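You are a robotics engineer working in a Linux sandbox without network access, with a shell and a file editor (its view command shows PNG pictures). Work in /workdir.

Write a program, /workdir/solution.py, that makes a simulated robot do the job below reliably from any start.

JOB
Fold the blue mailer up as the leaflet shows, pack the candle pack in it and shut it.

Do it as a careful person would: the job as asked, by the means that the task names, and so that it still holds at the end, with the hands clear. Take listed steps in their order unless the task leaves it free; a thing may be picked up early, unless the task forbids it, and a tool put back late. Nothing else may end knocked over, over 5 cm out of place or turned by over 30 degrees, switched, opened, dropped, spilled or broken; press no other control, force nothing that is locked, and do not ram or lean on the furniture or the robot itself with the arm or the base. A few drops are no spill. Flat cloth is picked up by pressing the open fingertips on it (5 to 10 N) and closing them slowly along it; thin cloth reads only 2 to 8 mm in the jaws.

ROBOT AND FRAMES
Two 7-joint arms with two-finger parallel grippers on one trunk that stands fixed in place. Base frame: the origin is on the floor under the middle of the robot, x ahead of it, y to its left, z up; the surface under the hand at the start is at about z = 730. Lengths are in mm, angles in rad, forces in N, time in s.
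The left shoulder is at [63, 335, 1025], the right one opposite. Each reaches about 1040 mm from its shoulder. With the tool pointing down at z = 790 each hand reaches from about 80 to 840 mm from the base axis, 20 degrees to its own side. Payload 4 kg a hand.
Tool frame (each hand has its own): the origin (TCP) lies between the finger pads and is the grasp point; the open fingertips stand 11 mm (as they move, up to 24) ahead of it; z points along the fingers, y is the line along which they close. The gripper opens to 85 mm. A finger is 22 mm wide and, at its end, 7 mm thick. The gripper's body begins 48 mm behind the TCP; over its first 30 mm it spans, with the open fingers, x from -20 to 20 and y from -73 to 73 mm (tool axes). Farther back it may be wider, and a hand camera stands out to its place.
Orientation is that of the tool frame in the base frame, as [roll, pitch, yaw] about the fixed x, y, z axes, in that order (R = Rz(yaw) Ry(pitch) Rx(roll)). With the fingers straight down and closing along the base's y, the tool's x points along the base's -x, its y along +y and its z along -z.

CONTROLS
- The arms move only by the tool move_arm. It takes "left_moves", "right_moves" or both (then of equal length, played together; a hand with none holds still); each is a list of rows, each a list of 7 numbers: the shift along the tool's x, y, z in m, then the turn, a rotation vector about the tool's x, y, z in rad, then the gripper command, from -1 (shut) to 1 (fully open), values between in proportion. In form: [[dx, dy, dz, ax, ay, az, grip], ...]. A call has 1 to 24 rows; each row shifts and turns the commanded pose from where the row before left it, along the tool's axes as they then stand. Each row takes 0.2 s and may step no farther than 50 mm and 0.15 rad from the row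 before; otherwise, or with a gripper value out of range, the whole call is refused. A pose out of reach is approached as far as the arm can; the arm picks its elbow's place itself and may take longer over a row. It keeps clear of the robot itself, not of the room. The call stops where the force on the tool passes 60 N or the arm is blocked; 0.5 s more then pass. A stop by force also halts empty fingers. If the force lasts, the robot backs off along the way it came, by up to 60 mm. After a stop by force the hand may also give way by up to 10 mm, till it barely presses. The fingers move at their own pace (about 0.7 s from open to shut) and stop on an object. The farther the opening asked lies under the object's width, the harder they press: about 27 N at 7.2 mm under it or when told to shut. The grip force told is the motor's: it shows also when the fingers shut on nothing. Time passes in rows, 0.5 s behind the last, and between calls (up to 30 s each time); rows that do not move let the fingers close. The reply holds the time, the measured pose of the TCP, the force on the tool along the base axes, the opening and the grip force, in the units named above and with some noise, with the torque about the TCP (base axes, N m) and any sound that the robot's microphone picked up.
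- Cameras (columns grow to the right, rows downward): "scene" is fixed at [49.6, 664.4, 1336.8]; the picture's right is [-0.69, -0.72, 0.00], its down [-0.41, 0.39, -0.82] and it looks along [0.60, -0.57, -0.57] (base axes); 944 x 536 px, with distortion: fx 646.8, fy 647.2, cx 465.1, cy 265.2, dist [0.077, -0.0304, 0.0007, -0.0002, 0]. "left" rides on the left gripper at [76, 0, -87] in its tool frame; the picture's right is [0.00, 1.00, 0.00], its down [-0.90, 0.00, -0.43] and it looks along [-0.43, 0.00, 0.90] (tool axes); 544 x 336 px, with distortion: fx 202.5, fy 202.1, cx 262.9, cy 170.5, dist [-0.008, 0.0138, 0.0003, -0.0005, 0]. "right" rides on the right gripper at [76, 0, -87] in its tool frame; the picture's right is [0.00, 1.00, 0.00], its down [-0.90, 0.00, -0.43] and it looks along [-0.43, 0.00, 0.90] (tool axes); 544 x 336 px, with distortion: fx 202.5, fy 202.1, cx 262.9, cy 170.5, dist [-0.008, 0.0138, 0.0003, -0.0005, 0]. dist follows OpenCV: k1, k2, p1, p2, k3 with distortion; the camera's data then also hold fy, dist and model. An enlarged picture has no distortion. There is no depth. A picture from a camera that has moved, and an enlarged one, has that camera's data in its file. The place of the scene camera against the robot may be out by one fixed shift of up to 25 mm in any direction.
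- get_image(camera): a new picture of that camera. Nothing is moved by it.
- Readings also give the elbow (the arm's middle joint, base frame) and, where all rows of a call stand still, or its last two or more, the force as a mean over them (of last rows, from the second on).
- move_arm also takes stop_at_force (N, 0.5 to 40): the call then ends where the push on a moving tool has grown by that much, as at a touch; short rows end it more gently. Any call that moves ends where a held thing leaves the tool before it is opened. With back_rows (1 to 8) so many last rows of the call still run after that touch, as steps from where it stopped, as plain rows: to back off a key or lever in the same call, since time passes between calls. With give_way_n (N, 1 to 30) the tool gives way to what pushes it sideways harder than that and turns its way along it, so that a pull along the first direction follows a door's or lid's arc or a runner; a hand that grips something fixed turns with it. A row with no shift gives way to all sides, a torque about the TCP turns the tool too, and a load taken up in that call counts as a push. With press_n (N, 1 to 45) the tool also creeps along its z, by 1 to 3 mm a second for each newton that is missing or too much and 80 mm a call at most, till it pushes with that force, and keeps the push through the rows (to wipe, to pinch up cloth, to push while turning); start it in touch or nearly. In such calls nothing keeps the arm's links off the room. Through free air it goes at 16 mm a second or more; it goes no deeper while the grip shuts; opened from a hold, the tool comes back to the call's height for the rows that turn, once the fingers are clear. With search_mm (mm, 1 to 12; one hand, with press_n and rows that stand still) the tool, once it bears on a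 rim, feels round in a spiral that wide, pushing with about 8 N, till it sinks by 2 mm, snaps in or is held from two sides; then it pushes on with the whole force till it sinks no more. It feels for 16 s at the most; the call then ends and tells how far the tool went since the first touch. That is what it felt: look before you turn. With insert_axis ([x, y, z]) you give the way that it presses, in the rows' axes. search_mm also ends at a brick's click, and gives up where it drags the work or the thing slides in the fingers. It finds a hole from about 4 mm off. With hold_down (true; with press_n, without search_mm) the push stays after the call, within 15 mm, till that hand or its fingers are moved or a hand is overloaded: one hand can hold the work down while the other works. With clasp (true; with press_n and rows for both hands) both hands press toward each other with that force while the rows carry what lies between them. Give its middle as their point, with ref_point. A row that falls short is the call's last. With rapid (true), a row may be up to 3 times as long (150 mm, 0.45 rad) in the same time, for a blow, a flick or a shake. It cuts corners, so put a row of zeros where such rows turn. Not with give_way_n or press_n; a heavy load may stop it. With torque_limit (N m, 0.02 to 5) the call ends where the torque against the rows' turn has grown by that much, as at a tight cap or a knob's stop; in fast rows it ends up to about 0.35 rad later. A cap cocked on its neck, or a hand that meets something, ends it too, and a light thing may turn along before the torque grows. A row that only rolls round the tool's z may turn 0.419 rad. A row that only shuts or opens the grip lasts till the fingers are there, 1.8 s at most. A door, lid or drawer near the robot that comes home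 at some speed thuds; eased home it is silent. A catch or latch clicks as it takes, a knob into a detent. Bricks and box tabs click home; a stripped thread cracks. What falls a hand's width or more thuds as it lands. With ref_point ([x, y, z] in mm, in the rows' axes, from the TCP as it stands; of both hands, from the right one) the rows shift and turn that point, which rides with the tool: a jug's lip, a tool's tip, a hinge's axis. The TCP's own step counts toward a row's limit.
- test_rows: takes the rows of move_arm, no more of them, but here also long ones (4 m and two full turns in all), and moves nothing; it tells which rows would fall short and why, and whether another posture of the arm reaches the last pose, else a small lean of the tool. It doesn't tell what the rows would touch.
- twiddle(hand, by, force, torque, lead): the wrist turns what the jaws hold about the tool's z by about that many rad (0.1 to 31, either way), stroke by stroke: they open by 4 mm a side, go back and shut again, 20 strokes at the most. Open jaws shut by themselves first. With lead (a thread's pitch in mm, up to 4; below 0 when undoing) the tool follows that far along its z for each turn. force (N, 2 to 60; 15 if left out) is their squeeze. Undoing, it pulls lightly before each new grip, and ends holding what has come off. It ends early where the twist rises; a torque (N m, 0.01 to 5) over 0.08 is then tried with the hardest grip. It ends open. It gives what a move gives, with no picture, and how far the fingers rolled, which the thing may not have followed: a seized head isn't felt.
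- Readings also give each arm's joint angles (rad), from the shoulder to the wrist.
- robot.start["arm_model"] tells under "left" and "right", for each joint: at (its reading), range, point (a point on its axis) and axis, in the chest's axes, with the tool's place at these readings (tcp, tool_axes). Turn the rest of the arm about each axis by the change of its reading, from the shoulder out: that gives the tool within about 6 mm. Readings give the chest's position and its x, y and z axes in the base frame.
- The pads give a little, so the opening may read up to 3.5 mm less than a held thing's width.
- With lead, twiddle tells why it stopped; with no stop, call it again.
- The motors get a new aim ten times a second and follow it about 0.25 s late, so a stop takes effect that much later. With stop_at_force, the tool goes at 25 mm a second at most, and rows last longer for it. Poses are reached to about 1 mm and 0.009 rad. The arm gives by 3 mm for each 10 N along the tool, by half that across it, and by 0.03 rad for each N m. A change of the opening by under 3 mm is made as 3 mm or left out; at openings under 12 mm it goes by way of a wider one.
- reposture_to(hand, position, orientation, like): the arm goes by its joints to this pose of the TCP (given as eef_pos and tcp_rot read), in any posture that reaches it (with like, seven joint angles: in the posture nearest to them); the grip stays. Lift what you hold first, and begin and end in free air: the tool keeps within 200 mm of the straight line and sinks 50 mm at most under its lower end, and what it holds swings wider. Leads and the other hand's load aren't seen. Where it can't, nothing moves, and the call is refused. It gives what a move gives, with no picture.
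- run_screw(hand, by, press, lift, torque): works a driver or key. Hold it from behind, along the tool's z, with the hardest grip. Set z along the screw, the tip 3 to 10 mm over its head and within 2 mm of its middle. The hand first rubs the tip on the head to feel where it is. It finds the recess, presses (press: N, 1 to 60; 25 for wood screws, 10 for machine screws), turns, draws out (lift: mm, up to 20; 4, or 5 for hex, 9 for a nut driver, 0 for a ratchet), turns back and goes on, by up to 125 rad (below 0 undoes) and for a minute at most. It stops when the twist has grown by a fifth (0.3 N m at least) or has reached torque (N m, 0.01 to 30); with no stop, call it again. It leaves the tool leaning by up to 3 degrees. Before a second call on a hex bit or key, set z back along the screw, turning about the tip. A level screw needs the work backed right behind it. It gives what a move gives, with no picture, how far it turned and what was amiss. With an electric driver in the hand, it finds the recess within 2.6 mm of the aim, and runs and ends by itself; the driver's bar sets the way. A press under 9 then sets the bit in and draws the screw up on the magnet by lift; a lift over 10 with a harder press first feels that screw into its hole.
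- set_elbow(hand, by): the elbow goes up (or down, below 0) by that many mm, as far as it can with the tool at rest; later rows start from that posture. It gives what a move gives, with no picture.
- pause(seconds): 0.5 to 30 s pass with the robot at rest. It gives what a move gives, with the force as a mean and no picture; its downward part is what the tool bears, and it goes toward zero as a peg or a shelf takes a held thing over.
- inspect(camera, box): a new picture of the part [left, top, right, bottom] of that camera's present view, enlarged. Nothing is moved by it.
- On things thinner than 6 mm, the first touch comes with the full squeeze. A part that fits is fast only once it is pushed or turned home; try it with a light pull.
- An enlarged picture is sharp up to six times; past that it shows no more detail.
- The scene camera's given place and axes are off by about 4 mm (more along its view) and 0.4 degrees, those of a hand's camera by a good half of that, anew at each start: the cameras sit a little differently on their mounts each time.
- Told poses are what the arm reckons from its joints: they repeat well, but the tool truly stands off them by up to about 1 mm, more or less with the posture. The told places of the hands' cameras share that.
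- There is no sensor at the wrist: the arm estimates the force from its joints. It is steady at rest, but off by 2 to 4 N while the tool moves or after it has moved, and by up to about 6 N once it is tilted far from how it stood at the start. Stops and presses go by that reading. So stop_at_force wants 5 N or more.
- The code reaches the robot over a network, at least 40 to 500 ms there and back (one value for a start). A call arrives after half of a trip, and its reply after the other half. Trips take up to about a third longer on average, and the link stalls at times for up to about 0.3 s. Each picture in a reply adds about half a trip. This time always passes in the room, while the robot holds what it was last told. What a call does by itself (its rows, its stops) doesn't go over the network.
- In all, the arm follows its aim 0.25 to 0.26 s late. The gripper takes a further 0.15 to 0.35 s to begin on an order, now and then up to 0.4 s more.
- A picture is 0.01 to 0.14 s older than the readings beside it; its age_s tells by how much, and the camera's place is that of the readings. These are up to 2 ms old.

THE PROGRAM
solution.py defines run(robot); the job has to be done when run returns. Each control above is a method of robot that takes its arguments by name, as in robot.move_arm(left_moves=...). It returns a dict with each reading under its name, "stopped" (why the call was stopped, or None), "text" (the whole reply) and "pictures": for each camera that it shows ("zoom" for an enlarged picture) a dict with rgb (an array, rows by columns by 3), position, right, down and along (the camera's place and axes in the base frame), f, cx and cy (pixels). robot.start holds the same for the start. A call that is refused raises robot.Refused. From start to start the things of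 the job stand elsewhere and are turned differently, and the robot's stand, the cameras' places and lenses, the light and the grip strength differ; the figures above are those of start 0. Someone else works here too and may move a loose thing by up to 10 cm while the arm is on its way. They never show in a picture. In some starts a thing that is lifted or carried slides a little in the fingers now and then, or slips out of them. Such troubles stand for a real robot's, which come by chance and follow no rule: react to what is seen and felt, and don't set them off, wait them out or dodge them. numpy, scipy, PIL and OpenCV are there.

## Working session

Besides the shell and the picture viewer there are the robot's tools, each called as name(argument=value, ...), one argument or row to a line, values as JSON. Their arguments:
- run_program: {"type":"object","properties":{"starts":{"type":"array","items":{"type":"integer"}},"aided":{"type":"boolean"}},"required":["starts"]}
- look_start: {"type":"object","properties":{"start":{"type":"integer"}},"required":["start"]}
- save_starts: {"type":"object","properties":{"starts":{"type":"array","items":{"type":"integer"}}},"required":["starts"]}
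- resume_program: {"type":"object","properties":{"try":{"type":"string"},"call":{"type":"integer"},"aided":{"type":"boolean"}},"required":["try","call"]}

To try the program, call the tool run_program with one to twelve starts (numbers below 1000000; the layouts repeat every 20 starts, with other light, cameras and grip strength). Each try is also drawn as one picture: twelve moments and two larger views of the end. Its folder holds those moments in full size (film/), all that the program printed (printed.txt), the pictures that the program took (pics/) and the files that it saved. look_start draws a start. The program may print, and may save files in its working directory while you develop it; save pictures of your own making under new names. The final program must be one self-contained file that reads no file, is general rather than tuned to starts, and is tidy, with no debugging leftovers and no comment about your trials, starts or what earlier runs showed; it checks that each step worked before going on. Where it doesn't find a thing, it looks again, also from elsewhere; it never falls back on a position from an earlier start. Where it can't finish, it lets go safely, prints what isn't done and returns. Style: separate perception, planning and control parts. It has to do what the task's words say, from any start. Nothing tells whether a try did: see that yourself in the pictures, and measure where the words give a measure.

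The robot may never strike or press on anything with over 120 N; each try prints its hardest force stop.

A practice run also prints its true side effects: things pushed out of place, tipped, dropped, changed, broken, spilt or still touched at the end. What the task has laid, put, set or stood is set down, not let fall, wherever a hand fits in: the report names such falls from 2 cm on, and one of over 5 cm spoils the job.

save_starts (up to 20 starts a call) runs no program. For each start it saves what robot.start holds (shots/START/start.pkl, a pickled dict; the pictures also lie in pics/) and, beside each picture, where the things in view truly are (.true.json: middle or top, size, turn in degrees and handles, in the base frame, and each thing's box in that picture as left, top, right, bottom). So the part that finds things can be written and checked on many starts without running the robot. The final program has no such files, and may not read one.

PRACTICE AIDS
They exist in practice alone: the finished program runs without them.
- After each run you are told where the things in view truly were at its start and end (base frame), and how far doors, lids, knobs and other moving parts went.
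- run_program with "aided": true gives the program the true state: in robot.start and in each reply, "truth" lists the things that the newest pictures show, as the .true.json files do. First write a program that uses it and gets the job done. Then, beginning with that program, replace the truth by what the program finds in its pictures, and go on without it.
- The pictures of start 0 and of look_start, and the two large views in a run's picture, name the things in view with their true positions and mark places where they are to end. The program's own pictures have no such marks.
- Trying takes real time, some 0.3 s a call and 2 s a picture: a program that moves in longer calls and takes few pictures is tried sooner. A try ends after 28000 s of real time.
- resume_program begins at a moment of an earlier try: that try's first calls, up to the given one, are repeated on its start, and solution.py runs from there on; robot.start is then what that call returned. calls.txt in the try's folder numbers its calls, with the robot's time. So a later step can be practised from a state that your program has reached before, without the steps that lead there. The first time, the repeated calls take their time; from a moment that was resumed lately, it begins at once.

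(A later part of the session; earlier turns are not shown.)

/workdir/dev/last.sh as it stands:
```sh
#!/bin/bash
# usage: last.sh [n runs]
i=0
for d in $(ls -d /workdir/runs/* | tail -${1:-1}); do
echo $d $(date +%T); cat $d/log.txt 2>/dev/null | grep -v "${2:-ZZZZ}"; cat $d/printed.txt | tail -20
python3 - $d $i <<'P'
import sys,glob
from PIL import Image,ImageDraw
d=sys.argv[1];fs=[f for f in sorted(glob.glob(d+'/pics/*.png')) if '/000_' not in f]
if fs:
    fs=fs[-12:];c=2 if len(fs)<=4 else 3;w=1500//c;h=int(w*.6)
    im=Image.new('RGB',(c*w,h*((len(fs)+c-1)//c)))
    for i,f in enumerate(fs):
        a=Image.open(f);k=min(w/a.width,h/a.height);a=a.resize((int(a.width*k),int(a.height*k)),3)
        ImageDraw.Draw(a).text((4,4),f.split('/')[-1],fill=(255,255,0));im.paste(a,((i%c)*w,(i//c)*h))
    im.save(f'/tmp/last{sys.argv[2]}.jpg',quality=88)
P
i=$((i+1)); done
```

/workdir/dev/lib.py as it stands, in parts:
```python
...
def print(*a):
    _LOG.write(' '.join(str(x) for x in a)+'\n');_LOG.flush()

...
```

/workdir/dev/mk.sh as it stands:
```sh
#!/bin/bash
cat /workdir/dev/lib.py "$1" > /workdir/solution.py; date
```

```bash
cd /workdir
python3 -c "
from PIL import Image
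import glob
fs=sorted(glob.glob('runs/008_start124/pics/0[01][0-9]_*.png'))[3:];print(fs)
im=Image.new('RGB',(1300,800))
x=0
for f in fs:
    if 'zoom' in f:
        a=Image.open(f);a=a.resize((int(a.width*800/a.height),800),3);im.paste(a,(x,0));x+=650
im.save('/tmp/a.jpg')"
```

```text
['runs/008_start124/pics/013_left.png', 'runs/008_start124/pics/014_zoom.png', 'runs/008_start124/pics/018_left.png', 'runs/008_start124/pics/019_zoom.png']
```

View /tmp/a.jpg

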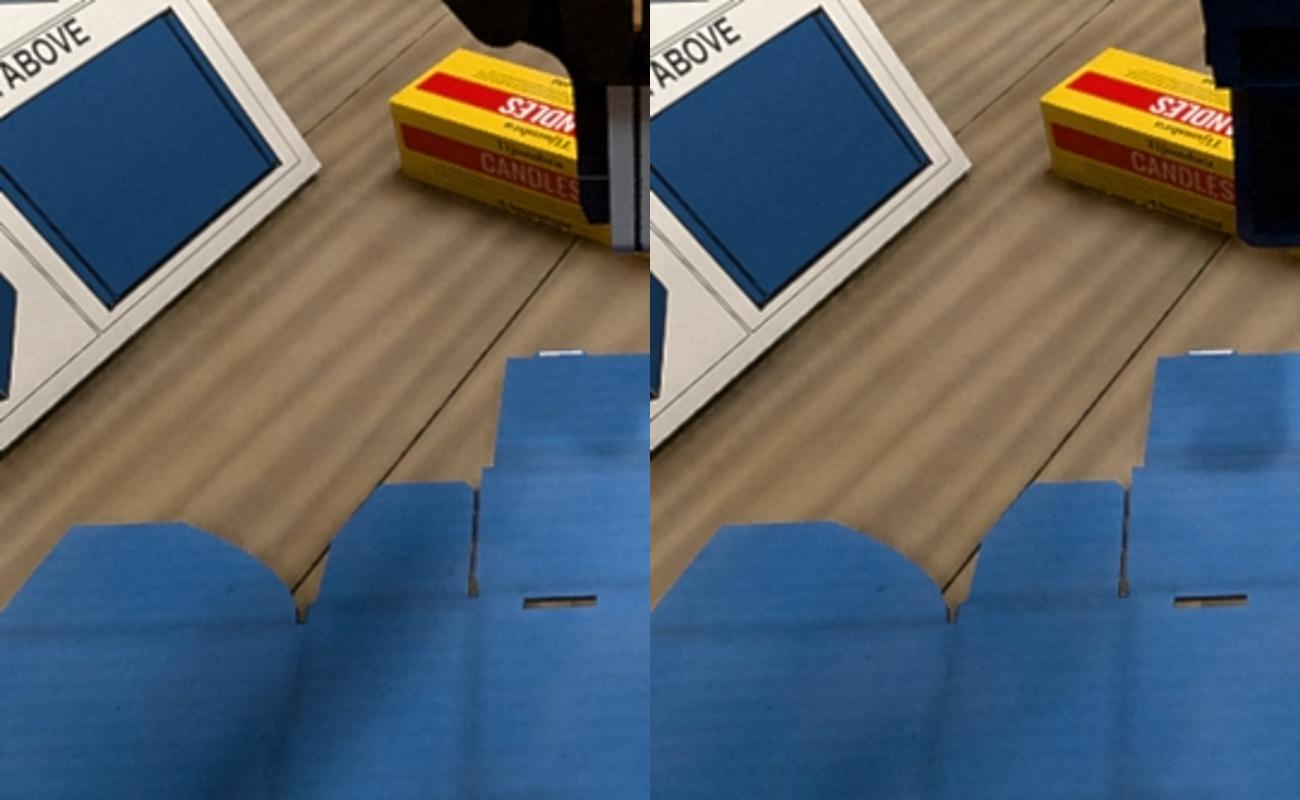

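```bash
cd /workdir
cat > dev/lib.py <<'E'
import numpy as np, cv2, time
from scipy.spatial.transform import Rotation as Ro
np.set_printoptions(precision=1,suppress=True,linewidth=160)
H=('left','right')
_LOG=open('log.txt','w')
def print(*a):
    _LOG.write(' '.join(str(x) for x in a)+'\n');_LOG.flush()
def rot(ax,deg): return Ro.from_rotvec(np.radians(deg)*np.array(ax,float)/np.linalg.norm(ax)).as_matrix()
def V(*a): return np.array(a,float)
X,Y,Z=np.eye(3)
D0=np.diag([-1.,1,-1])
def cs(a): return np.cos(np.radians(a)),np.sin(np.radians(a))
def ahead(w): return 11+np.sqrt(57.5**2-(w/2-5.7)**2)-44
def tool(az,lean=0,lean_az=0):
    c,s=cs(lean_az); return V(az,lean*c,lean*s)
def mat(o): return Ro.from_rotvec(np.radians(V(-o[2],o[1],0))).as_matrix()@rot(Z,o[0]-180)@D0
def turned(o,yaw):
    c,s=cs(yaw); return V(o[0]+yaw,c*o[1]-s*o[2],s*o[1]+c*o[2])
def split(R,near):
    z=R[:,2];ax=np.cross(-Z,z);n=np.linalg.norm(ax);l=ax/n*np.arctan2(n,-z[2]) if n>1e-9 else np.zeros(3)
    x=(Ro.from_rotvec(-l).as_matrix()@R)[:,0];az=np.degrees(np.arctan2(x[1],x[0]))
    return V(near+(az-near+180)%360-180,np.degrees(l[1]),-np.degrees(l[0]))
def turn_size(a,b): return 6*max(np.linalg.norm(Ro.from_matrix(mat(a+(b-a)*k/6).T@mat(a+(b-a)*(k+1)/6)).as_rotvec()) for k in range(6))
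class Bot:
    def __init__(s,robot):
        s.robot=robot; s.r=robot.start; s.n=0; s.T={}; s.act=H; s.cmd={}; s.sc=s.r['pictures'].get('scene')
        for h in H: s.sync(h)
        s.w={h:(0. if s.r[h+'_opening']<2 else min(85.,s.r[h+'_opening'])) for h in H}
        s.frame(0,0,0)
    def sync(s,h):
        q=s.r[h+'_joint angles'];near=-np.degrees(q[6])-20 if h=='left' else np.degrees(q[6])+35
        s.cmd[h]=(np.array(s.r[h+'_eef_pos']),split(Ro.from_euler('xyz',s.r[h+'_tcp_rot']).as_matrix(),near))
    def frame(s,x,y,yaw): s.o=V(x,y,730); s.yaw=yaw; s.B=rot(Z,yaw)
    def from_truth(s,r=None):
        r=r or s.r
        for t in r['truth']:
            if t['name']=='blue mailer': s.frame(t['centre'][0],t['centre'][1],t['yaw']); print('frame',t['centre'],t['yaw'],t['tilt'])
    def tip(s,h):
        R=Ro.from_euler('xyz',s.r[h+'_tcp_rot']).as_matrix()
        return s.B.T@(np.array(s.r[h+'_eef_pos'])+R[:,2]*ahead(s.w[h])-s.o)
    def F(s,h): return s.B.T@np.array(s.r[h+'_ft_force'])
    def log(s,tag=''):
        f=lambda v:','.join('%.1f'%x for x in v)
        print(f"[{s.n}] {tag} t={s.r['time']}",*[f"{h[0].upper()}({f(s.tip(h))}) F({f(s.F(h))})"+(f" w{s.r[h+'_opening']}" if s.r[h+'_opening']>.3 else '') for h in s.act],*[l.replace("; the commanded pose now lies on the row's line, as far along as the tool got",'').replace('the force on the tool changed by as much as was asked','force') for l in s.r['text'].split('\n') if not l.startswith(('time','left_','right_','chest','left joints','right joints'))],s.angles(s.r))
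    def go(s,left=None,right=None,v=45,wv=0.145,tag='',**kw):
        W={h:(w if isinstance(w,list) else [w]) for h,w in zip(H,(left,right)) if w is not None}
        s.act=list(W);K=max(len(w) for w in W.values())
        seq={h:[] for h in W}; cur={h:(*s.cmd[h],s.w[h]) for h in W}
        for k in range(K):
            tg={};n=1
            for h,w in W.items():
                e=tuple(w[min(k,len(w)-1)])+(None,None)
                o=cur[h][1] if e[1] is None else turned(e[1],s.yaw); g=cur[h][2] if e[2] is None else e[2]
                p=cur[h][0] if e[0] is None else s.o+s.B@np.array(e[0],float)-mat(o)[:,2]*ahead(g)
                tg[h]=(p,o,g)
                n=max(n,int(np.ceil(np.linalg.norm(p-cur[h][0])/v-1e-6)),int(np.ceil(turn_size(cur[h][1],o)/wv-1e-6)))
            for h in W:
                p0,o0,_=cur[h];p,o,g=tg[h]
                for i in range(1,n+1): seq[h].append((p0+(p-p0)*i/n,o0+(o-o0)*i/n,g))
                cur[h]=tg[h]
        N=len(next(iter(seq.values())))
        for i in range(0,N,24):
            a={}
            for h in W:
                rows=[];p0,o0=s.cmd[h]
                for p,o,g in seq[h][i:i+24]:
                    R0=mat(o0);rows.append([*map(float,R0.T@(p-p0)/1000),*map(float,Ro.from_matrix(R0.T@mat(o)).as_rotvec()),float(g/42.5-1)]);p0,o0=p,o
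                a[h+'_moves']=rows;s.cmd[h]=(p0,o0);s.w[h]=g
            s.r=s.robot.move_arm(**a,**kw);s.n+=1
            if s.r['stopped'] or 'press_n' in kw or 'out of reach' in s.r['text']:
                for h in W: s.sync(h)
            if s.r['stopped']: break
        s.log(tag); return s.r
    def roll(s,**az):
        s.go(**{h:(None,V(a,*turned(s.cmd[h][1],-s.yaw)[1:])) for h,a in az.items()},wv=.41,tag='roll')
    def pause(s,t,tag='pause'):
        s.r=s.robot.pause(seconds=t);s.n+=1;s.log(tag)
    def proj(s,cam,P):
        d=P-np.array(cam['position']);z=d@np.array(cam['along'])
        return V(cam['f']*(d@np.array(cam['right']))/z+cam['cx'],cam['f']*(d@np.array(cam['down']))/z+cam['cy']),z
    def angles(s,r):
        T=s.T;out=[]
        for t in r.get('truth',[]):
            if ('mailer' in t['name'] or 'candle' in t['name']) and 'inside' not in t['name']:
                k=''.join(w[0] if w not in ('wing','lid') else w for w in t['name'].replace('blue mailer ','').split())
                if 'now' in t:
                    v=round(t['now'])
                    if T.get(k,0)!=v: out.append(f'{k}={v}')
                else:
                    v=(*map(round,s.B.T@(np.array(t['centre'])-s.o)-V(0,0,1.5)),int(t['yaw']),t['tilt']);T[k+'_']=t
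                    if T.get(k)!=v: out.append(f'{k}={v}'.replace(' ',''))
                T[k]=v
        return '-> '+' '.join(sorted(out)) if out else ''
    def snap(s,cam='scene',at=(0,0,30),size=200):
        if cam=='scene':
            if s.sc is None: s.sc=s.robot.get_image(camera='scene')['pictures']['scene'];s.n+=1
            c=s.sc;(u,v),z=s.proj(c,s.o+s.B@np.array(at,float));k=c['f']*size/z
            r=s.robot.inspect(camera='scene',box=[int(max(0,u-k)),int(max(0,v-k*.6)),int(min(944,u+k)),int(min(536,v+k*.6))])
        else: r=s.robot.get_image(camera=cam)
        s.n+=1; print(f'[{s.n}] snap',cam,s.angles(r)); return r
E
cat > dev/e5.py <<'E'
def mk(hp,u,R,w=0,off=7.):
    hp=V(*hp,0);u=V(*u,0)
    def Q(s,z): return (hp+u*(s+off)+Z*z,R,w)
    def P(a,r,z0=0):
        c,s=cs(a)
        return Q(r*c+1.5*s,z0+r*s+1.5*(1-c)*(a>90))
    return Q,P
def catch(b,Q,L,i,h='left',z=-1.8):
    b.go(**{h:[Q(L+4,12),Q(L+4,z)]},v=12)
    b.go(**{h:[Q(L,z),Q(L-i,z)]},v=2,tag='catch')
def series(b,Q,P,L,angs,h='left'):
    r=L-14
    b.go(**{h:Q(L+5,r-3)},v=20,tag='rel')
    for a in angs:
        b.go(**{h:[Q(L*.7,r-12),P(80,r),P(90,r)]+[P(x,r) for x in range(105,a,15)]+[P(a,r)]},v=20,tag=f'to {a}')
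        b.go(**{h:[P(x,r) for x in range(a-15,89,-15)]+[Q(L*.7,r)]},v=20,tag='rel')
def v0(b):
    RL=tool(180,0); RR=tool(0,35,35)
    b.roll(left=180,right=0)
    Q,P=mk((-30,-56.5),(0,-1),RL);L=54.5
    b.go(left=Q(60,60),right=((30,5,30),RR,0))
    b.go(right=((30,5,2),),v=15)
    catch(b,Q,L,3)
    b.go(left=[P(a,L-3.5,-1.8) for a in (4,8,14,20)],tag='20')
    b.go(left=[P(a,L-4.5,-1.8) for a in (30,40,50,60)],tag='60')
    b.go(left=[P(70,L-7),P(80,L-10),P(90,L-14)],tag='90')
    series(b,Q,P,L,(110,125,140));b.pause(5);b.snap()
def v2(b):
    RL=tool(90,0); RR=tool(90,20,0)
    b.roll(left=90,right=90)
    Q,P=mk((-95.6,0),(-1,0),RL);L=116
    b.go(left=Q(122,60),right=((-10,0,30),RR,0))
    b.go(right=((-10,0,-2),),v=15)
    catch(b,Q,L,3)
    b.go(left=[P(a,r,-1.8) for a,r in ((2,113),(5,112),(10,110),(15,107))],tag='15')
    for a,r in ((25,100),(40,90),(55,80),(70,70),(90,70),(105,70)):
        b.go(left=P(a,r),v=8,tag=f'{a}')
    b.snap()
    b.go(left=[P(90,70),Q(60,60),Q(125,50)],v=20,tag='rel');b.snap()
def v4(b):
    RL=tool(90,0); RR=tool(90,20,0)
    b.roll(left=90,right=90)
    Q,P=mk((-92.4,-80),(-1,0),RL);L=53
    b.go(left=Q(60,60),right=((20,-80,30),RR,0))
    b.go(right=((20,-80,-2),),v=15)
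    catch(b,Q,L,3)
    b.go(left=[P(a,L-3.5,-1.8) for a in (4,8,14,20)],tag='20')
    b.go(left=[P(a,L-4.5,-1.8) for a in (30,40,50,60)],tag='60')
    b.go(left=[P(70,L-7),P(80,L-10),P(90,L-14)],tag='90')
    series(b,Q,P,L,(125,150,175)); b.snap()
def run(robot):
    b=Bot(robot); b.from_truth()
    {502:v0,338:v2,428:v4}[int(b.r['left_eef_pos'][0])](b)
E
python3 - <<'E'
import pickle
for s in (4,44,84,24,64,104,124): print(s,pickle.load(open(f'/workdir/shots/{s}/start.pkl','rb'))['left_joint angles'])
E
dev/mk.sh dev/e5.py
```

```text
4 [0.958, 0.529, 1.171, 1.377, -0.483, 1.545, -2.969]
44 [0.033, 0.103, -0.546, 1.862, 0.059, 1.192, 2.541]
84 [0.593, 0.218, 0.232, 1.529, -0.051, 1.398, 2.784]
24 [0.119, 0.096, -0.483, 1.696, 0.045, 1.361, 2.529]
64 [0.426, 0.002, -0.054, 1.885, 0.002, 1.255, 2.662]
104 [0.028, 0.169, -0.62, 1.859, 0.108, 1.147, 2.457]
124 [0.08, 0.07, -0.489, 1.744, 0.033, 1.337, 2.567]
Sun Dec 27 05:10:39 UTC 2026
```

run_program(
  starts=[4,44,84],
  aided=true,
)

```text
start 4: the program ran to its end; ended at 35 s after 17 calls; force stops 0; side effects: cb box is still touched; picture: runs/009_start4/film.png
truly, at the start (base frame, mm): blue mailer middle [478.0, 100.0, 731.0], turned -66.0 degrees; candle pack middle [644.0, -190.0, 748.0], turned -6.0 degrees; blue mailer inside top [482.0, 102.0, 733.0], turned -66.0 degrees; cooker leg middle [510.0, -315.0, 798.0], turned -90.0 degrees; cooker leg middle [555.0, -315.0, 798.0], turned -90.0 degrees; cooker leg middle [600.0, -315.0, 798.0], turned -90.0 degrees; cooker leg middle [645.0, -315.0, 798.0], turned -90.0 degrees; blue mailer right inner wall middle [554.0, -68.0, 731.0], turned to 0.0 degrees (shut 90.0, open 0.0); blue mailer right wall top middle [541.0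, -41.0, 731.0], turned to 0.0 degrees (shut 90.0, open 0.0); blue mailer right front ear middle [451.0, -41.0, 731.0], turned to -0.0 degrees (shut 90.0, open 0.0); blue mailer right outer wall middle [529.0, -13.0, 731.0], turned to -0.0 degrees (shut 90.0, open 0.0); blue mailer left back ear middle [506.0, 241.0, 731.0], turned to 0.0 degrees (shut 90.0, open 0.0); wick knob middle [427.0, -355.0, 739.0], turned 90.0 degrees; blue mailer left outer wall middle [428.0, 213.0, 731.0], turned to -0.0 degrees (shut 90.0, open 0.0); blue mailer back wall middle [555.0, 134.0, 731.0], turned to -0.0 degrees (shut 90.0, open 0.0); blue mailer left wall top middle [416.0, 241.0, 731.0], turned to 0.0 degrees (shut 90.0, open 0.0)
truly, at the end (base frame, mm): blue mailer middle [480.0, 101.0, 731.0], turned -66.0 degrees; candle pack middle [644.0, -190.0, 748.0], turned -6.0 degrees; blue mailer inside top [483.0, 103.0, 733.0], turned -66.0 degrees; blue mailer front wall middle [403.0, 67.0, 732.0], turned to 0.2 degrees (shut 90.0, open 0.0); blue mailer back wall middle [557.0, 135.0, 731.0], turned to 0.0 degrees (shut 90.0, open 0.0); blue mailer right outer wall middle [529.0, -12.0, 731.0], turned to 0.0 degrees (shut 90.0, open 0.0); blue mailer right back ear middle [602.0, 27.0, 732.0], turned to 0.0 degrees (shut 90.0, open 0.0); blue mailer left front ear middle [357.0, 175.0, 732.0], turned to 0.0 degrees (shut 90.0, open 0.0); blue mailer right wall top middle [542.0, -40.0, 732.0], turned to -0.0 degrees (shut 90.0, open 0.0); blue mailer right front ear middle [451.0, -40.0, 732.0], turned to 0.0 degrees (shut 90.0, open 0.0); blue mailer right inner wall middle [554.0, -68.0, 732.0], turned to -0.0 degrees (shut 90.0, open 0.0); blue mailer left outer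 wall middle [430.0, 214.0, 731.0], turned to 0.0 degrees (shut 90.0, open 0.0); blue mailer lid middle [632.0, 168.0, 732.0], turned to -0.0 degrees (shut 90.0, open 0.0); blue mailer right lid wing middle [675.0, 72.0, 731.0], turned to 0.0 degrees (shut 90.0, open 0.0); blue mailer left wall top middle [418.0, 242.0, 732.0], turned to -0.0 degrees (shut 90.0, open 0.0); blue mailer left back ear middle [508.0, 242.0, 732.0], turned to 0.0 degrees (shut 90.0, open 0.0)
truly, parts that move: blue mailer right inner wall turns from 90 (shut) to 0 (open) degrees: 0 at the start, 0 to 0 on the way, -0 at the end; blue mailer right wall top turns from 90 (shut) to 0 (open) degrees: 0 at the start, 0 to 0 on the way, -0 at the end; blue mailer right front ear turns from 90 (shut) to 0 (open) degrees: -0 at the start, -0 to -0 on the way, 0 at the end; blue mailer right outer wall turns from 90 (shut) to 0 (open) degrees: -0 at the start, -0 to -0 on the way, 0 at the end; blue mailer left back ear turns from 90 (shut) to 0 (open) degrees: 0 at the start, 0 to 0 on the way, 0 at the end; blue mailer left outer wall turns from 90 (shut) to 0 (open) degrees: -0 at the start, -0 to -0 on the way, 0 at the end; blue mailer back wall turns from 90 (shut) to 0 (open) degrees: -0 at the start, -0 to -0 on the way, 0 at the end; blue mailer left wall top turns from 90 (shut) to 0 (open) degrees: 0 at the start, 0 to 0 on the way, -0 at the end

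start 44: the program ran to its end; ended at 23 s after 15 calls; force stops 0; side effects: cb box is still touched; picture: runs/009_start44/film.png
truly, at the start (base frame, mm): blue mailer middle [478.0, 100.0, 731.0], turned -66.0 degrees; candle pack middle [644.0, -190.0, 748.0], turned -6.0 degrees; blue mailer inside top [482.0, 102.0, 733.0], turned -66.0 degrees; blue mailer left front ear middle [355.0, 174.0, 731.0], turned to -0.0 degrees (shut 90.0, open 0.0); blue mailer left outer wall middle [428.0, 213.0, 731.0], turned to -0.0 degrees (shut 90.0, open 0.0); blue mailer left wall top middle [416.0, 241.0, 731.0], turned to 0.0 degrees (shut 90.0, open 0.0); blue mailer front wall middle [402.0, 66.0, 731.0], turned to 0.0 degrees (shut 90.0, open 0.0); blue mailer left inner wall middle [403.0, 269.0, 731.0], turned to 0.0 degrees (shut 90.0, open 0.0); cooker leg middle [510.0, -315.0, 798.0], turned -90.0 degrees; blue mailer right front ear middle [451.0, -41.0, 731.0], turned to -0.0 degrees (shut 90.0, open 0.0); cooker leg middle [555.0, -315.0, 798.0], turned -90.0 degrees; blue mailer right inner wall middle [554.0, -68.0, 731.0], turned to 0.0 degrees (shut 90.0, open 0.0); blue mailer left back ear middle [506.0, 241.0, 731.0], turned to 0.0 degrees (shut 90.0, open 0.0); blue mailer right wall top middle [541.0, -41.0, 731.0], turned to 0.0 degrees (shut 90.0, open 0.0); cooker leg middle [600.0, -315.0, 798.0], turned -90.0 degrees; blue mailer right outer wall middle [529.0, -13.0, 731.0], turned to -0.0 degrees (shut 90.0, open 0.0)
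truly, at the end (base frame, mm): blue mailer middle [481.0, 98.0, 731.0], turned -66.0 degrees; candle pack middle [644.0, -190.0, 748.0], turned -6.0 degrees; blue mailer inside top [484.0, 99.0, 733.0], turned -66.0 degrees; blue mailer left inner wall middle [405.0, 266.0, 732.0], turned to 0.2 degrees (shut 90.0, open 0.0); blue mailer front wall middle [404.0, 63.0, 732.0], turned to 0.1 degrees (shut 90.0, open 0.0); blue mailer back wall middle [557.0, 132.0, 731.0], turned to 0.0 degrees (shut 90.0, open 0.0); blue mailer left wall top middle [417.0, 238.0, 732.0], turned to 0.1 degrees (shut 90.0, open 0.0); blue mailer left outer wall middle [430.0, 210.0, 731.0], turned to 0.0 degrees (shut 90.0, open 0.0); blue mailer right outer wall middle [532.0, -15.0, 731.0], turned to 0.0 degrees (shut 90.0, open 0.0); blue mailer left back ear middle [508.0, 239.0, 732.0], turned to 0.0 degrees (shut 90.0, open 0.0); blue mailer left front ear middle [357.0, 171.0, 732.0], turned to 0.0 degrees (shut 90.0, open 0.0); blue mailer right back ear middle [604.0, 25.0, 732.0], turned to 0.0 degrees (shut 90.0, open 0.0); blue mailer right front ear middle [454.0, -43.0, 732.0], turned to 0.0 degrees (shut 90.0, open 0.0); blue mailer right wall top middle [544.0, -43.0, 731.0], turned to -0.0 degrees (shut 90.0, open 0.0); blue mailer lid middle [632.0, 166.0, 732.0], turned to -0.0 degrees (shut 90.0, open 0.0); blue mailer right inner wall middle [557.0, -71.0, 731.0], turned to -0.0 degrees (shut 90.0, open 0.0)
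truly, parts that move: blue mailer left front ear turns from 90 (shut) to 0 (open) degrees: -0 at the start, -0 to -0 on the way, 0 at the end; blue mailer left outer wall turns from 90 (shut) to 0 (open) degrees: -0 at the start, -0 to -0 on the way, 0 at the end; blue mailer left wall top turns from 90 (shut) to 0 (open) degrees: 0 at the start, 0 to 0.1 on the way, 0.1 at the end; blue mailer front wall turns from 90 (shut) to 0 (open) degrees: 0 at the start, 0 to 0.1 on the way, 0.1 at the end; blue mailer left inner wall turns from 90 (shut) to 0 (open) degrees: 0 at the start, 0 to 0.2 on the way, 0.2 at the end; blue mailer right front ear turns from 90 (shut) to 0 (open) degrees: -0 at the start, -0 to -0 on the way, 0 at the end; blue mailer right inner wall turns from 90 (shut) to 0 (open) degrees: 0 at the start, 0 to 0 on the way, -0 at the end; blue mailer left back ear turns from 90 (shut) to 0 (open) degrees: 0 at the start, 0 to 0 on the way, 0 at the end

start 84: the program ran to its end; ended at 31 s after 16 calls; force stops 0; side effects: cb box front is still touched; picture: runs/009_start84/film.png
truly, at the start (base frame, mm): blue mailer middle [478.0, 100.0, 731.0], turned -66.0 degrees; candle pack middle [644.0, -190.0, 748.0], turned -6.0 degrees; blue mailer inside top [482.0, 102.0, 733.0], turned -66.0 degrees; cooker leg middle [510.0, -315.0, 798.0], turned -90.0 degrees; cooker leg middle [555.0, -315.0, 798.0], turned -90.0 degrees; cooker leg middle [600.0, -315.0, 798.0], turned -90.0 degrees; cooker leg middle [645.0, -315.0, 798.0], turned -90.0 degrees; blue mailer right inner wall middle [554.0, -68.0, 731.0], turned to 0.0 degrees (shut 90.0, open 0.0); blue mailer right wall top middle [541.0, -41.0, 731.0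], turned to 0.0 degrees (shut 90.0, open 0.0); blue mailer left outer wall middle [428.0, 213.0, 731.0], turned to -0.0 degrees (shut 90.0, open 0.0); blue mailer right front ear middle [451.0, -41.0, 731.0], turned to -0.0 degrees (shut 90.0, open 0.0); blue mailer left front ear middle [355.0, 174.0, 731.0], turned to -0.0 degrees (shut 90.0, open 0.0); blue mailer left wall top middle [416.0, 241.0, 731.0], turned to 0.0 degrees (shut 90.0, open 0.0); blue mailer right outer wall middle [529.0, -13.0, 731.0], turned to -0.0 degrees (shut 90.0, open 0.0); blue mailer left inner wall middle [403.0, 269.0, 731.0], turned to 0.0 degrees (shut 90.0, open 0.0); wick knob middle [427.0, -355.0, 739.0], turned 90.0 degrees
truly, at the end (base frame, mm): blue mailer middle [484.0, 94.0, 732.0], turned -65.0 degrees; candle pack middle [644.0, -190.0, 748.0], turned -6.0 degrees; blue mailer inside top [488.0, 96.0, 733.0], turned -65.0 degrees; blue mailer front wall middle [408.0, 59.0, 731.0], turned to 0.0 degrees (shut 90.0, open 0.0); blue mailer left front ear middle [369.0, 144.0, 756.0], turned to 86.7 degrees (shut 90.0, open 0.0); blue mailer right front ear middle [459.0, -47.0, 732.0], turned to 0.0 degrees (shut 90.0, open 0.0); blue mailer left wall top middle [418.0, 234.0, 732.0], turned to -0.0 degrees (shut 90.0, open 0.0); blue mailer left outer wall middle [432.0, 206.0, 732.0], turned to 0.0 degrees (shut 90.0, open 0.0); blue mailer left inner wall middle [406.0, 261.0, 732.0], turned to -0.0 degrees (shut 90.0, open 0.0); blue mailer right outer wall middle [537.0, -18.0, 732.0], turned to 0.2 degrees (shut 90.0, open 0.0); blue mailer right wall top middle [550.0, -45.0, 732.0], turned to -0.0 degrees (shut 90.0, open 0.0); blue mailer back wall middle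 [560.0, 130.0, 732.0], turned to -0.0 degrees (shut 90.0, open 0.0); blue mailer left back ear middle [509.0, 236.0, 732.0], turned to 0.0 degrees (shut 90.0, open 0.0); blue mailer right inner wall middle [563.0, -73.0, 732.0], turned to -0.0 degrees (shut 90.0, open 0.0); blue mailer right back ear middle [609.0, 23.0, 732.0], turned to 0.0 degrees (shut 90.0, open 0.0); blue mailer lid middle [635.0, 165.0, 731.0], turned to 0.0 degrees (shut 90.0, open 0.0)
truly, parts that move: blue mailer right inner wall turns from 90 (shut) to 0 (open) degrees: 0 at the start, 0 to 0 on the way, -0 at the end; blue mailer right wall top turns from 90 (shut) to 0 (open) degrees: 0 at the start, 0 to 0 on the way, -0 at the end; blue mailer left outer wall turns from 90 (shut) to 0 (open) degrees: -0 at the start, -0 to 0.1 on the way, 0 at the end; blue mailer right front ear turns from 90 (shut) to 0 (open) degrees: -0 at the start, -0 to -0 on the way, 0 at the end; blue mailer left front ear turns from 90 (shut) to 0 (open) degrees: -0 at the start, -0 to 169.5 on the way, 86.7 at the end; blue mailer left wall top turns from 90 (shut) to 0 (open) degrees: 0 at the start, 0 to 0 on the way, -0 at the end; blue mailer right outer wall turns from 90 (shut) to 0 (open) degrees: -0 at the start, -0 to 0.2 on the way, 0.2 at the end; blue mailer left inner wall turns from 90 (shut) to 0 (open) degrees: 0 at the start, 0 to 0 on the way, -0 at the end
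```

```bash
cd /workdir; dev/last.sh 3 roll
```

```text
/workdir/runs/009_start4 05:12:45
frame [478.0, 100.0, 731.0] -66.0 0
[2]  t=6.8 L(-30.3,-123.5,59.7) F(0.6,0.2,1.2) R(29.9,4.8,29.8) F(2.0,-1.3,-0.3) 
[3]  t=7.9 R(29.9,5.2,7.9) F(2.4,-5.2,11.3) -> bm=(0,1,0,-66,0)
[4]  t=10.0 L(-29.9,-121.6,0.2) F(-3.7,-1.3,9.4) 
[5] catch t=11.6 L(-29.6,-116.7,-0.0) F(-0.1,-5.1,5.8) 
[6] 20 t=13.2 L(-30.1,-111.7,15.9) F(-1.1,-1.3,-1.5) -> bm=(0,2,0,-66,0)
[7] 60 t=14.8 L(-30.4,-89.2,41.7) F(-0.7,-1.1,-1.8) 
[8] 90 t=16.1 L(-29.9,-64.4,40.0) F(-0.1,-1.2,0.0) 
[9] rel t=17.4 L(-30.2,-122.2,37.2) F(-0.9,1.7,-0.1) 
[10] to 110 t=19.5 L(-29.6,-50.7,40.4) F(-0.4,-1.8,-0.7) 
[11] rel t=21.0 L(-30.0,-101.2,40.8) F(-0.4,1.1,0.0) 
[12] to 125 t=23.2 L(-29.9,-41.1,35.1) F(-0.2,-2.0,1.2) 
[13] rel t=24.9 L(-29.6,-101.4,40.6) F(-0.8,0.6,-0.5) 
[14] to 140 t=27.2 L(-29.5,-32.7,28.8) F(-0.0,-1.7,2.6) 
[15] rel t=29.1 L(-30.4,-101.5,40.6) F(-1.2,0.1,0.7) 
[16] pause t=34.8 L(-30.5,-101.4,40.4) F(-1.1,0.2,0.4) 
[17] snap scene 
/workdir/runs/009_start44 05:12:45
frame [478.0, 100.0, 731.0] -66.0 0
[2]  t=6.1 L(-224.9,-0.5,59.5) F(2.2,-3.2,0.5) R(-10.1,0.3,30.0) F(-1.0,-0.1,0.8) 
[3]  t=7.3 R(-10.3,0.0,2.8) F(-0.7,-2.8,8.7) -> bm=(0,1,0,-66,0)
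[4]  t=9.3 L(-222.8,-0.5,-0.2) F(0.2,-2.2,5.8) 
[5] catch t=10.8 L(-218.2,-0.3,0.1) F(-4.4,-2.7,6.4) 
[6] 15 t=12.2 L(-206.3,-0.8,25.4) F(1.3,-1.3,-1.7) -> bm=(3,2,0,-66,0)
[7] 25 t=13.4 L(-193.5,-0.6,42.5) F(0.6,-1.6,-2.3) 
[8] 40 t=14.8 L(-172.5,-0.3,57.7) F(-0.0,-3.0,-2.3) 
[9] 55 t=16.2 L(-149.6,-0.7,65.2) F(-0.1,-4.1,-1.6) 
[10] 70 t=17.4 L(-127.4,-0.8,65.7) F(-0.6,-2.0,0.0) 
[11] 90 t=18.9 L(-103.7,-0.8,70.2) F(0.1,-3.0,-0.1) 
[12] 105 t=20.1 L(-85.5,-0.9,69.1) F(-0.1,-2.5,-2.0) 
[13] snap scene 
[14] rel t=22.5 L(-227.0,-1.0,49.8) F(1.1,-1.6,-1.3) 
[15] snap scene 
/workdir/runs/009_start84 05:12:45
frame [478.0, 100.0, 731.0] -66.0 0
[2]  t=6.7 L(-159.0,-80.5,60.2) F(0.3,0.4,0.4) R(20.7,-79.1,30.4) F(1.1,0.8,-0.6) 
[3]  t=8.0 R(20.9,-79.5,2.8) F(2.3,-2.1,10.2) -> bm=(0,1,0,-66,0)
[4]  t=10.1 L(-156.1,-79.9,-0.3) F(-0.9,0.3,9.1) -> bm=(-1,1,0,-66,0)
[5] catch t=11.6 L(-151.8,-79.6,-0.4) F(-4.2,0.2,8.4) 
[6] 20 t=13.0 L(-148.3,-80.3,14.2) F(-3.9,-1.0,-0.6) -> lfe=16
[7] 60 t=14.5 L(-128.1,-80.4,41.9) F(-3.8,0.9,7.0) -> bm=(0,1,0,-66,0) lfe=54
[8] 90 t=15.8 L(-98.3,-80.2,47.7) F(-0.6,-3.9,24.8) -> lfe=91
[9] rel t=17.0 L(-156.9,-80.7,35.8) F(1.3,-0.5,-0.3) -> lfe=44
[10] to 125 t=19.3 L(-78.3,-80.3,34.5) F(0.0,0.5,1.3) -> bm=(7,3,0,-65,0) lfe=115
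[11] rel t=20.8 L(-135.8,-80.6,39.8) F(1.3,-2.3,1.3) -> lfe=57
[12] to 150 t=23.5 L(-66.5,-80.6,22.5) F(0.2,-1.6,3.1) -> lfe=139
[13] rel t=25.3 L(-136.2,-79.7,39.4) F(0.2,1.0,0.4) -> lfe=70
[14] to 175 t=28.0 L(-61.7,-80.2,7.2) F(-5.4,0.2,2.8) -> bm=(8,3,0,-65,0) lfe=170
[15] rel t=30.3 L(-136.4,-80.2,38.9) F(1.4,-0.2,0.0) -> lfe=87
[16] snap scene 
```

```bash
cd /workdir
cat >> dev/lib.py <<'E'
    def refit(s):
        """sub-mm frame from the flat parts of the truth"""
        M={'back wall':(0,56.5),'front wall':(0,-56.5),'lid':(0,111.6),'tuck flap':(0,221.2)}
        for n,k in (('left',-1),('right',1)):
            M.update({n+' outer wall':(k*95.6,0),n+' wall top':(k*151,0),n+' inner wall':(k*157.6,0),n+' front ear':(k*92.4,-84.8),n+' back ear':(k*92.4,84.8),n+' lid wing':(k*84.6,164.8)})
        A=[];B=[]
        for t in s.r['truth']:
            k=t['name'][12:]
            if t['name']=='blue mailer': A.append((0,0));B.append(t['centre'][:2]);yaw=t['yaw']
            elif k in M and t['pivot'][2]<732.5: A.append(M[k]);B.append(t['pivot'][:2])
        A=np.array(A,float);B=np.array(B,float);a=A-A.mean(0);b=B-B.mean(0)
        th=np.degrees(np.arctan2((a[:,0]*b[:,1]-a[:,1]*b[:,0]).sum(),(a*b).sum())) if len(A)>2 else yaw
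        o=B.mean(0)-rot(Z,th)[:2,:2]@A.mean(0); d=s.B.T@(V(*o,730)-s.o); d[2]=th-s.yaw
        s.frame(*o,th); return d
E
cat > dev/e6.py <<'E'
def scan(b,cases,mode):
    log=b.log; b.log=lambda *a:None
    for lean,z0,i,c in cases:
        d=b.refit()
        if mode=='back': R=tool(180,lean,-90);w=0;off=7;dz=7*abs(cs(lean)[1])
        if mode=='pad': R=tool(180,lean,-90);w=85;off=-42.5*cs(lean)[0];dz=49.5*cs(lean)[1]
        if mode=='side': R=tool(90,lean,-90);w=0;off=11;dz=8*abs(cs(lean)[1])
        def Q(s,z): return (V(-25,-56.5-s-off,z+dz),R,w)
        def P(a,r): return Q(r*cs(a)[0],z0+r*cs(a)[1])
        L=54.5
        b.go(left=[Q(L+6,9),Q(L+3,z0+2),Q(L+2,z0),Q(L,z0),Q(L-i/2,z0),Q(L-i,z0)],v=20)
        t1=b.tip('left')-Q(L,0)[0];F1=b.F('left')
        b.go(left=[P(2,L-i-c*.3),P(5,L-i-c*.6),P(9,L-i-c),P(14,L-i-c)])
        fw=[t['now'] for t in b.r['truth'] if t['name'].endswith('front wall')]
        print(f'moved {d}| lean {lean} z0 {z0} i {i} c {c}: at {t1[1:]} F{F1[1:]} -> fw {fw} F{b.F("left")[1:]} hold {b.F("right")[2]:.0f}')
def run(robot):
    b=Bot(robot); b.refit()
    mode={502:'back',338:'pad',428:'side'}[int(b.r['left_eef_pos'][0])]
    b.roll(left=90 if mode=='side' else 180,right=0)
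    b.go(left=((-25,-110,60),None,85 if mode=='pad' else 0),right=((35,0,30),tool(0,35,15),0))
    b.go(right=((35,0,0),),v=15);b.snap(at=(0,-80,0),size=100)
    if mode=='back': C=[(l,z,i,1) for l,z in ((0,-.4),(0,.4),(-10,-.8),(5,-.6)) for i in (1,2.2,3.5)]+[(0,-.4,2.2,0),(0,-.4,2.2,3),(-25,-1.2,2.2,1)]
    if mode=='pad': C=[(l,z,i,1) for l,z in ((3,-.6),(3,.3),(8,-.8),(15,-1)) for i in (1,2.2,3.5)]+[(3,-.6,2.2,0),(3,-.6,2.2,3),(3,-1.5,2.2,1)]
    if mode=='side': C=[(l,z,i,1) for l,z in ((0,-.4),(-15,-.6),(-30,-.6)) for i in (1,2.2,3.5)]
    scan(b,C,mode)
E
dev/mk.sh dev/e6.py
```

```text
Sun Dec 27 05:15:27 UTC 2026
```

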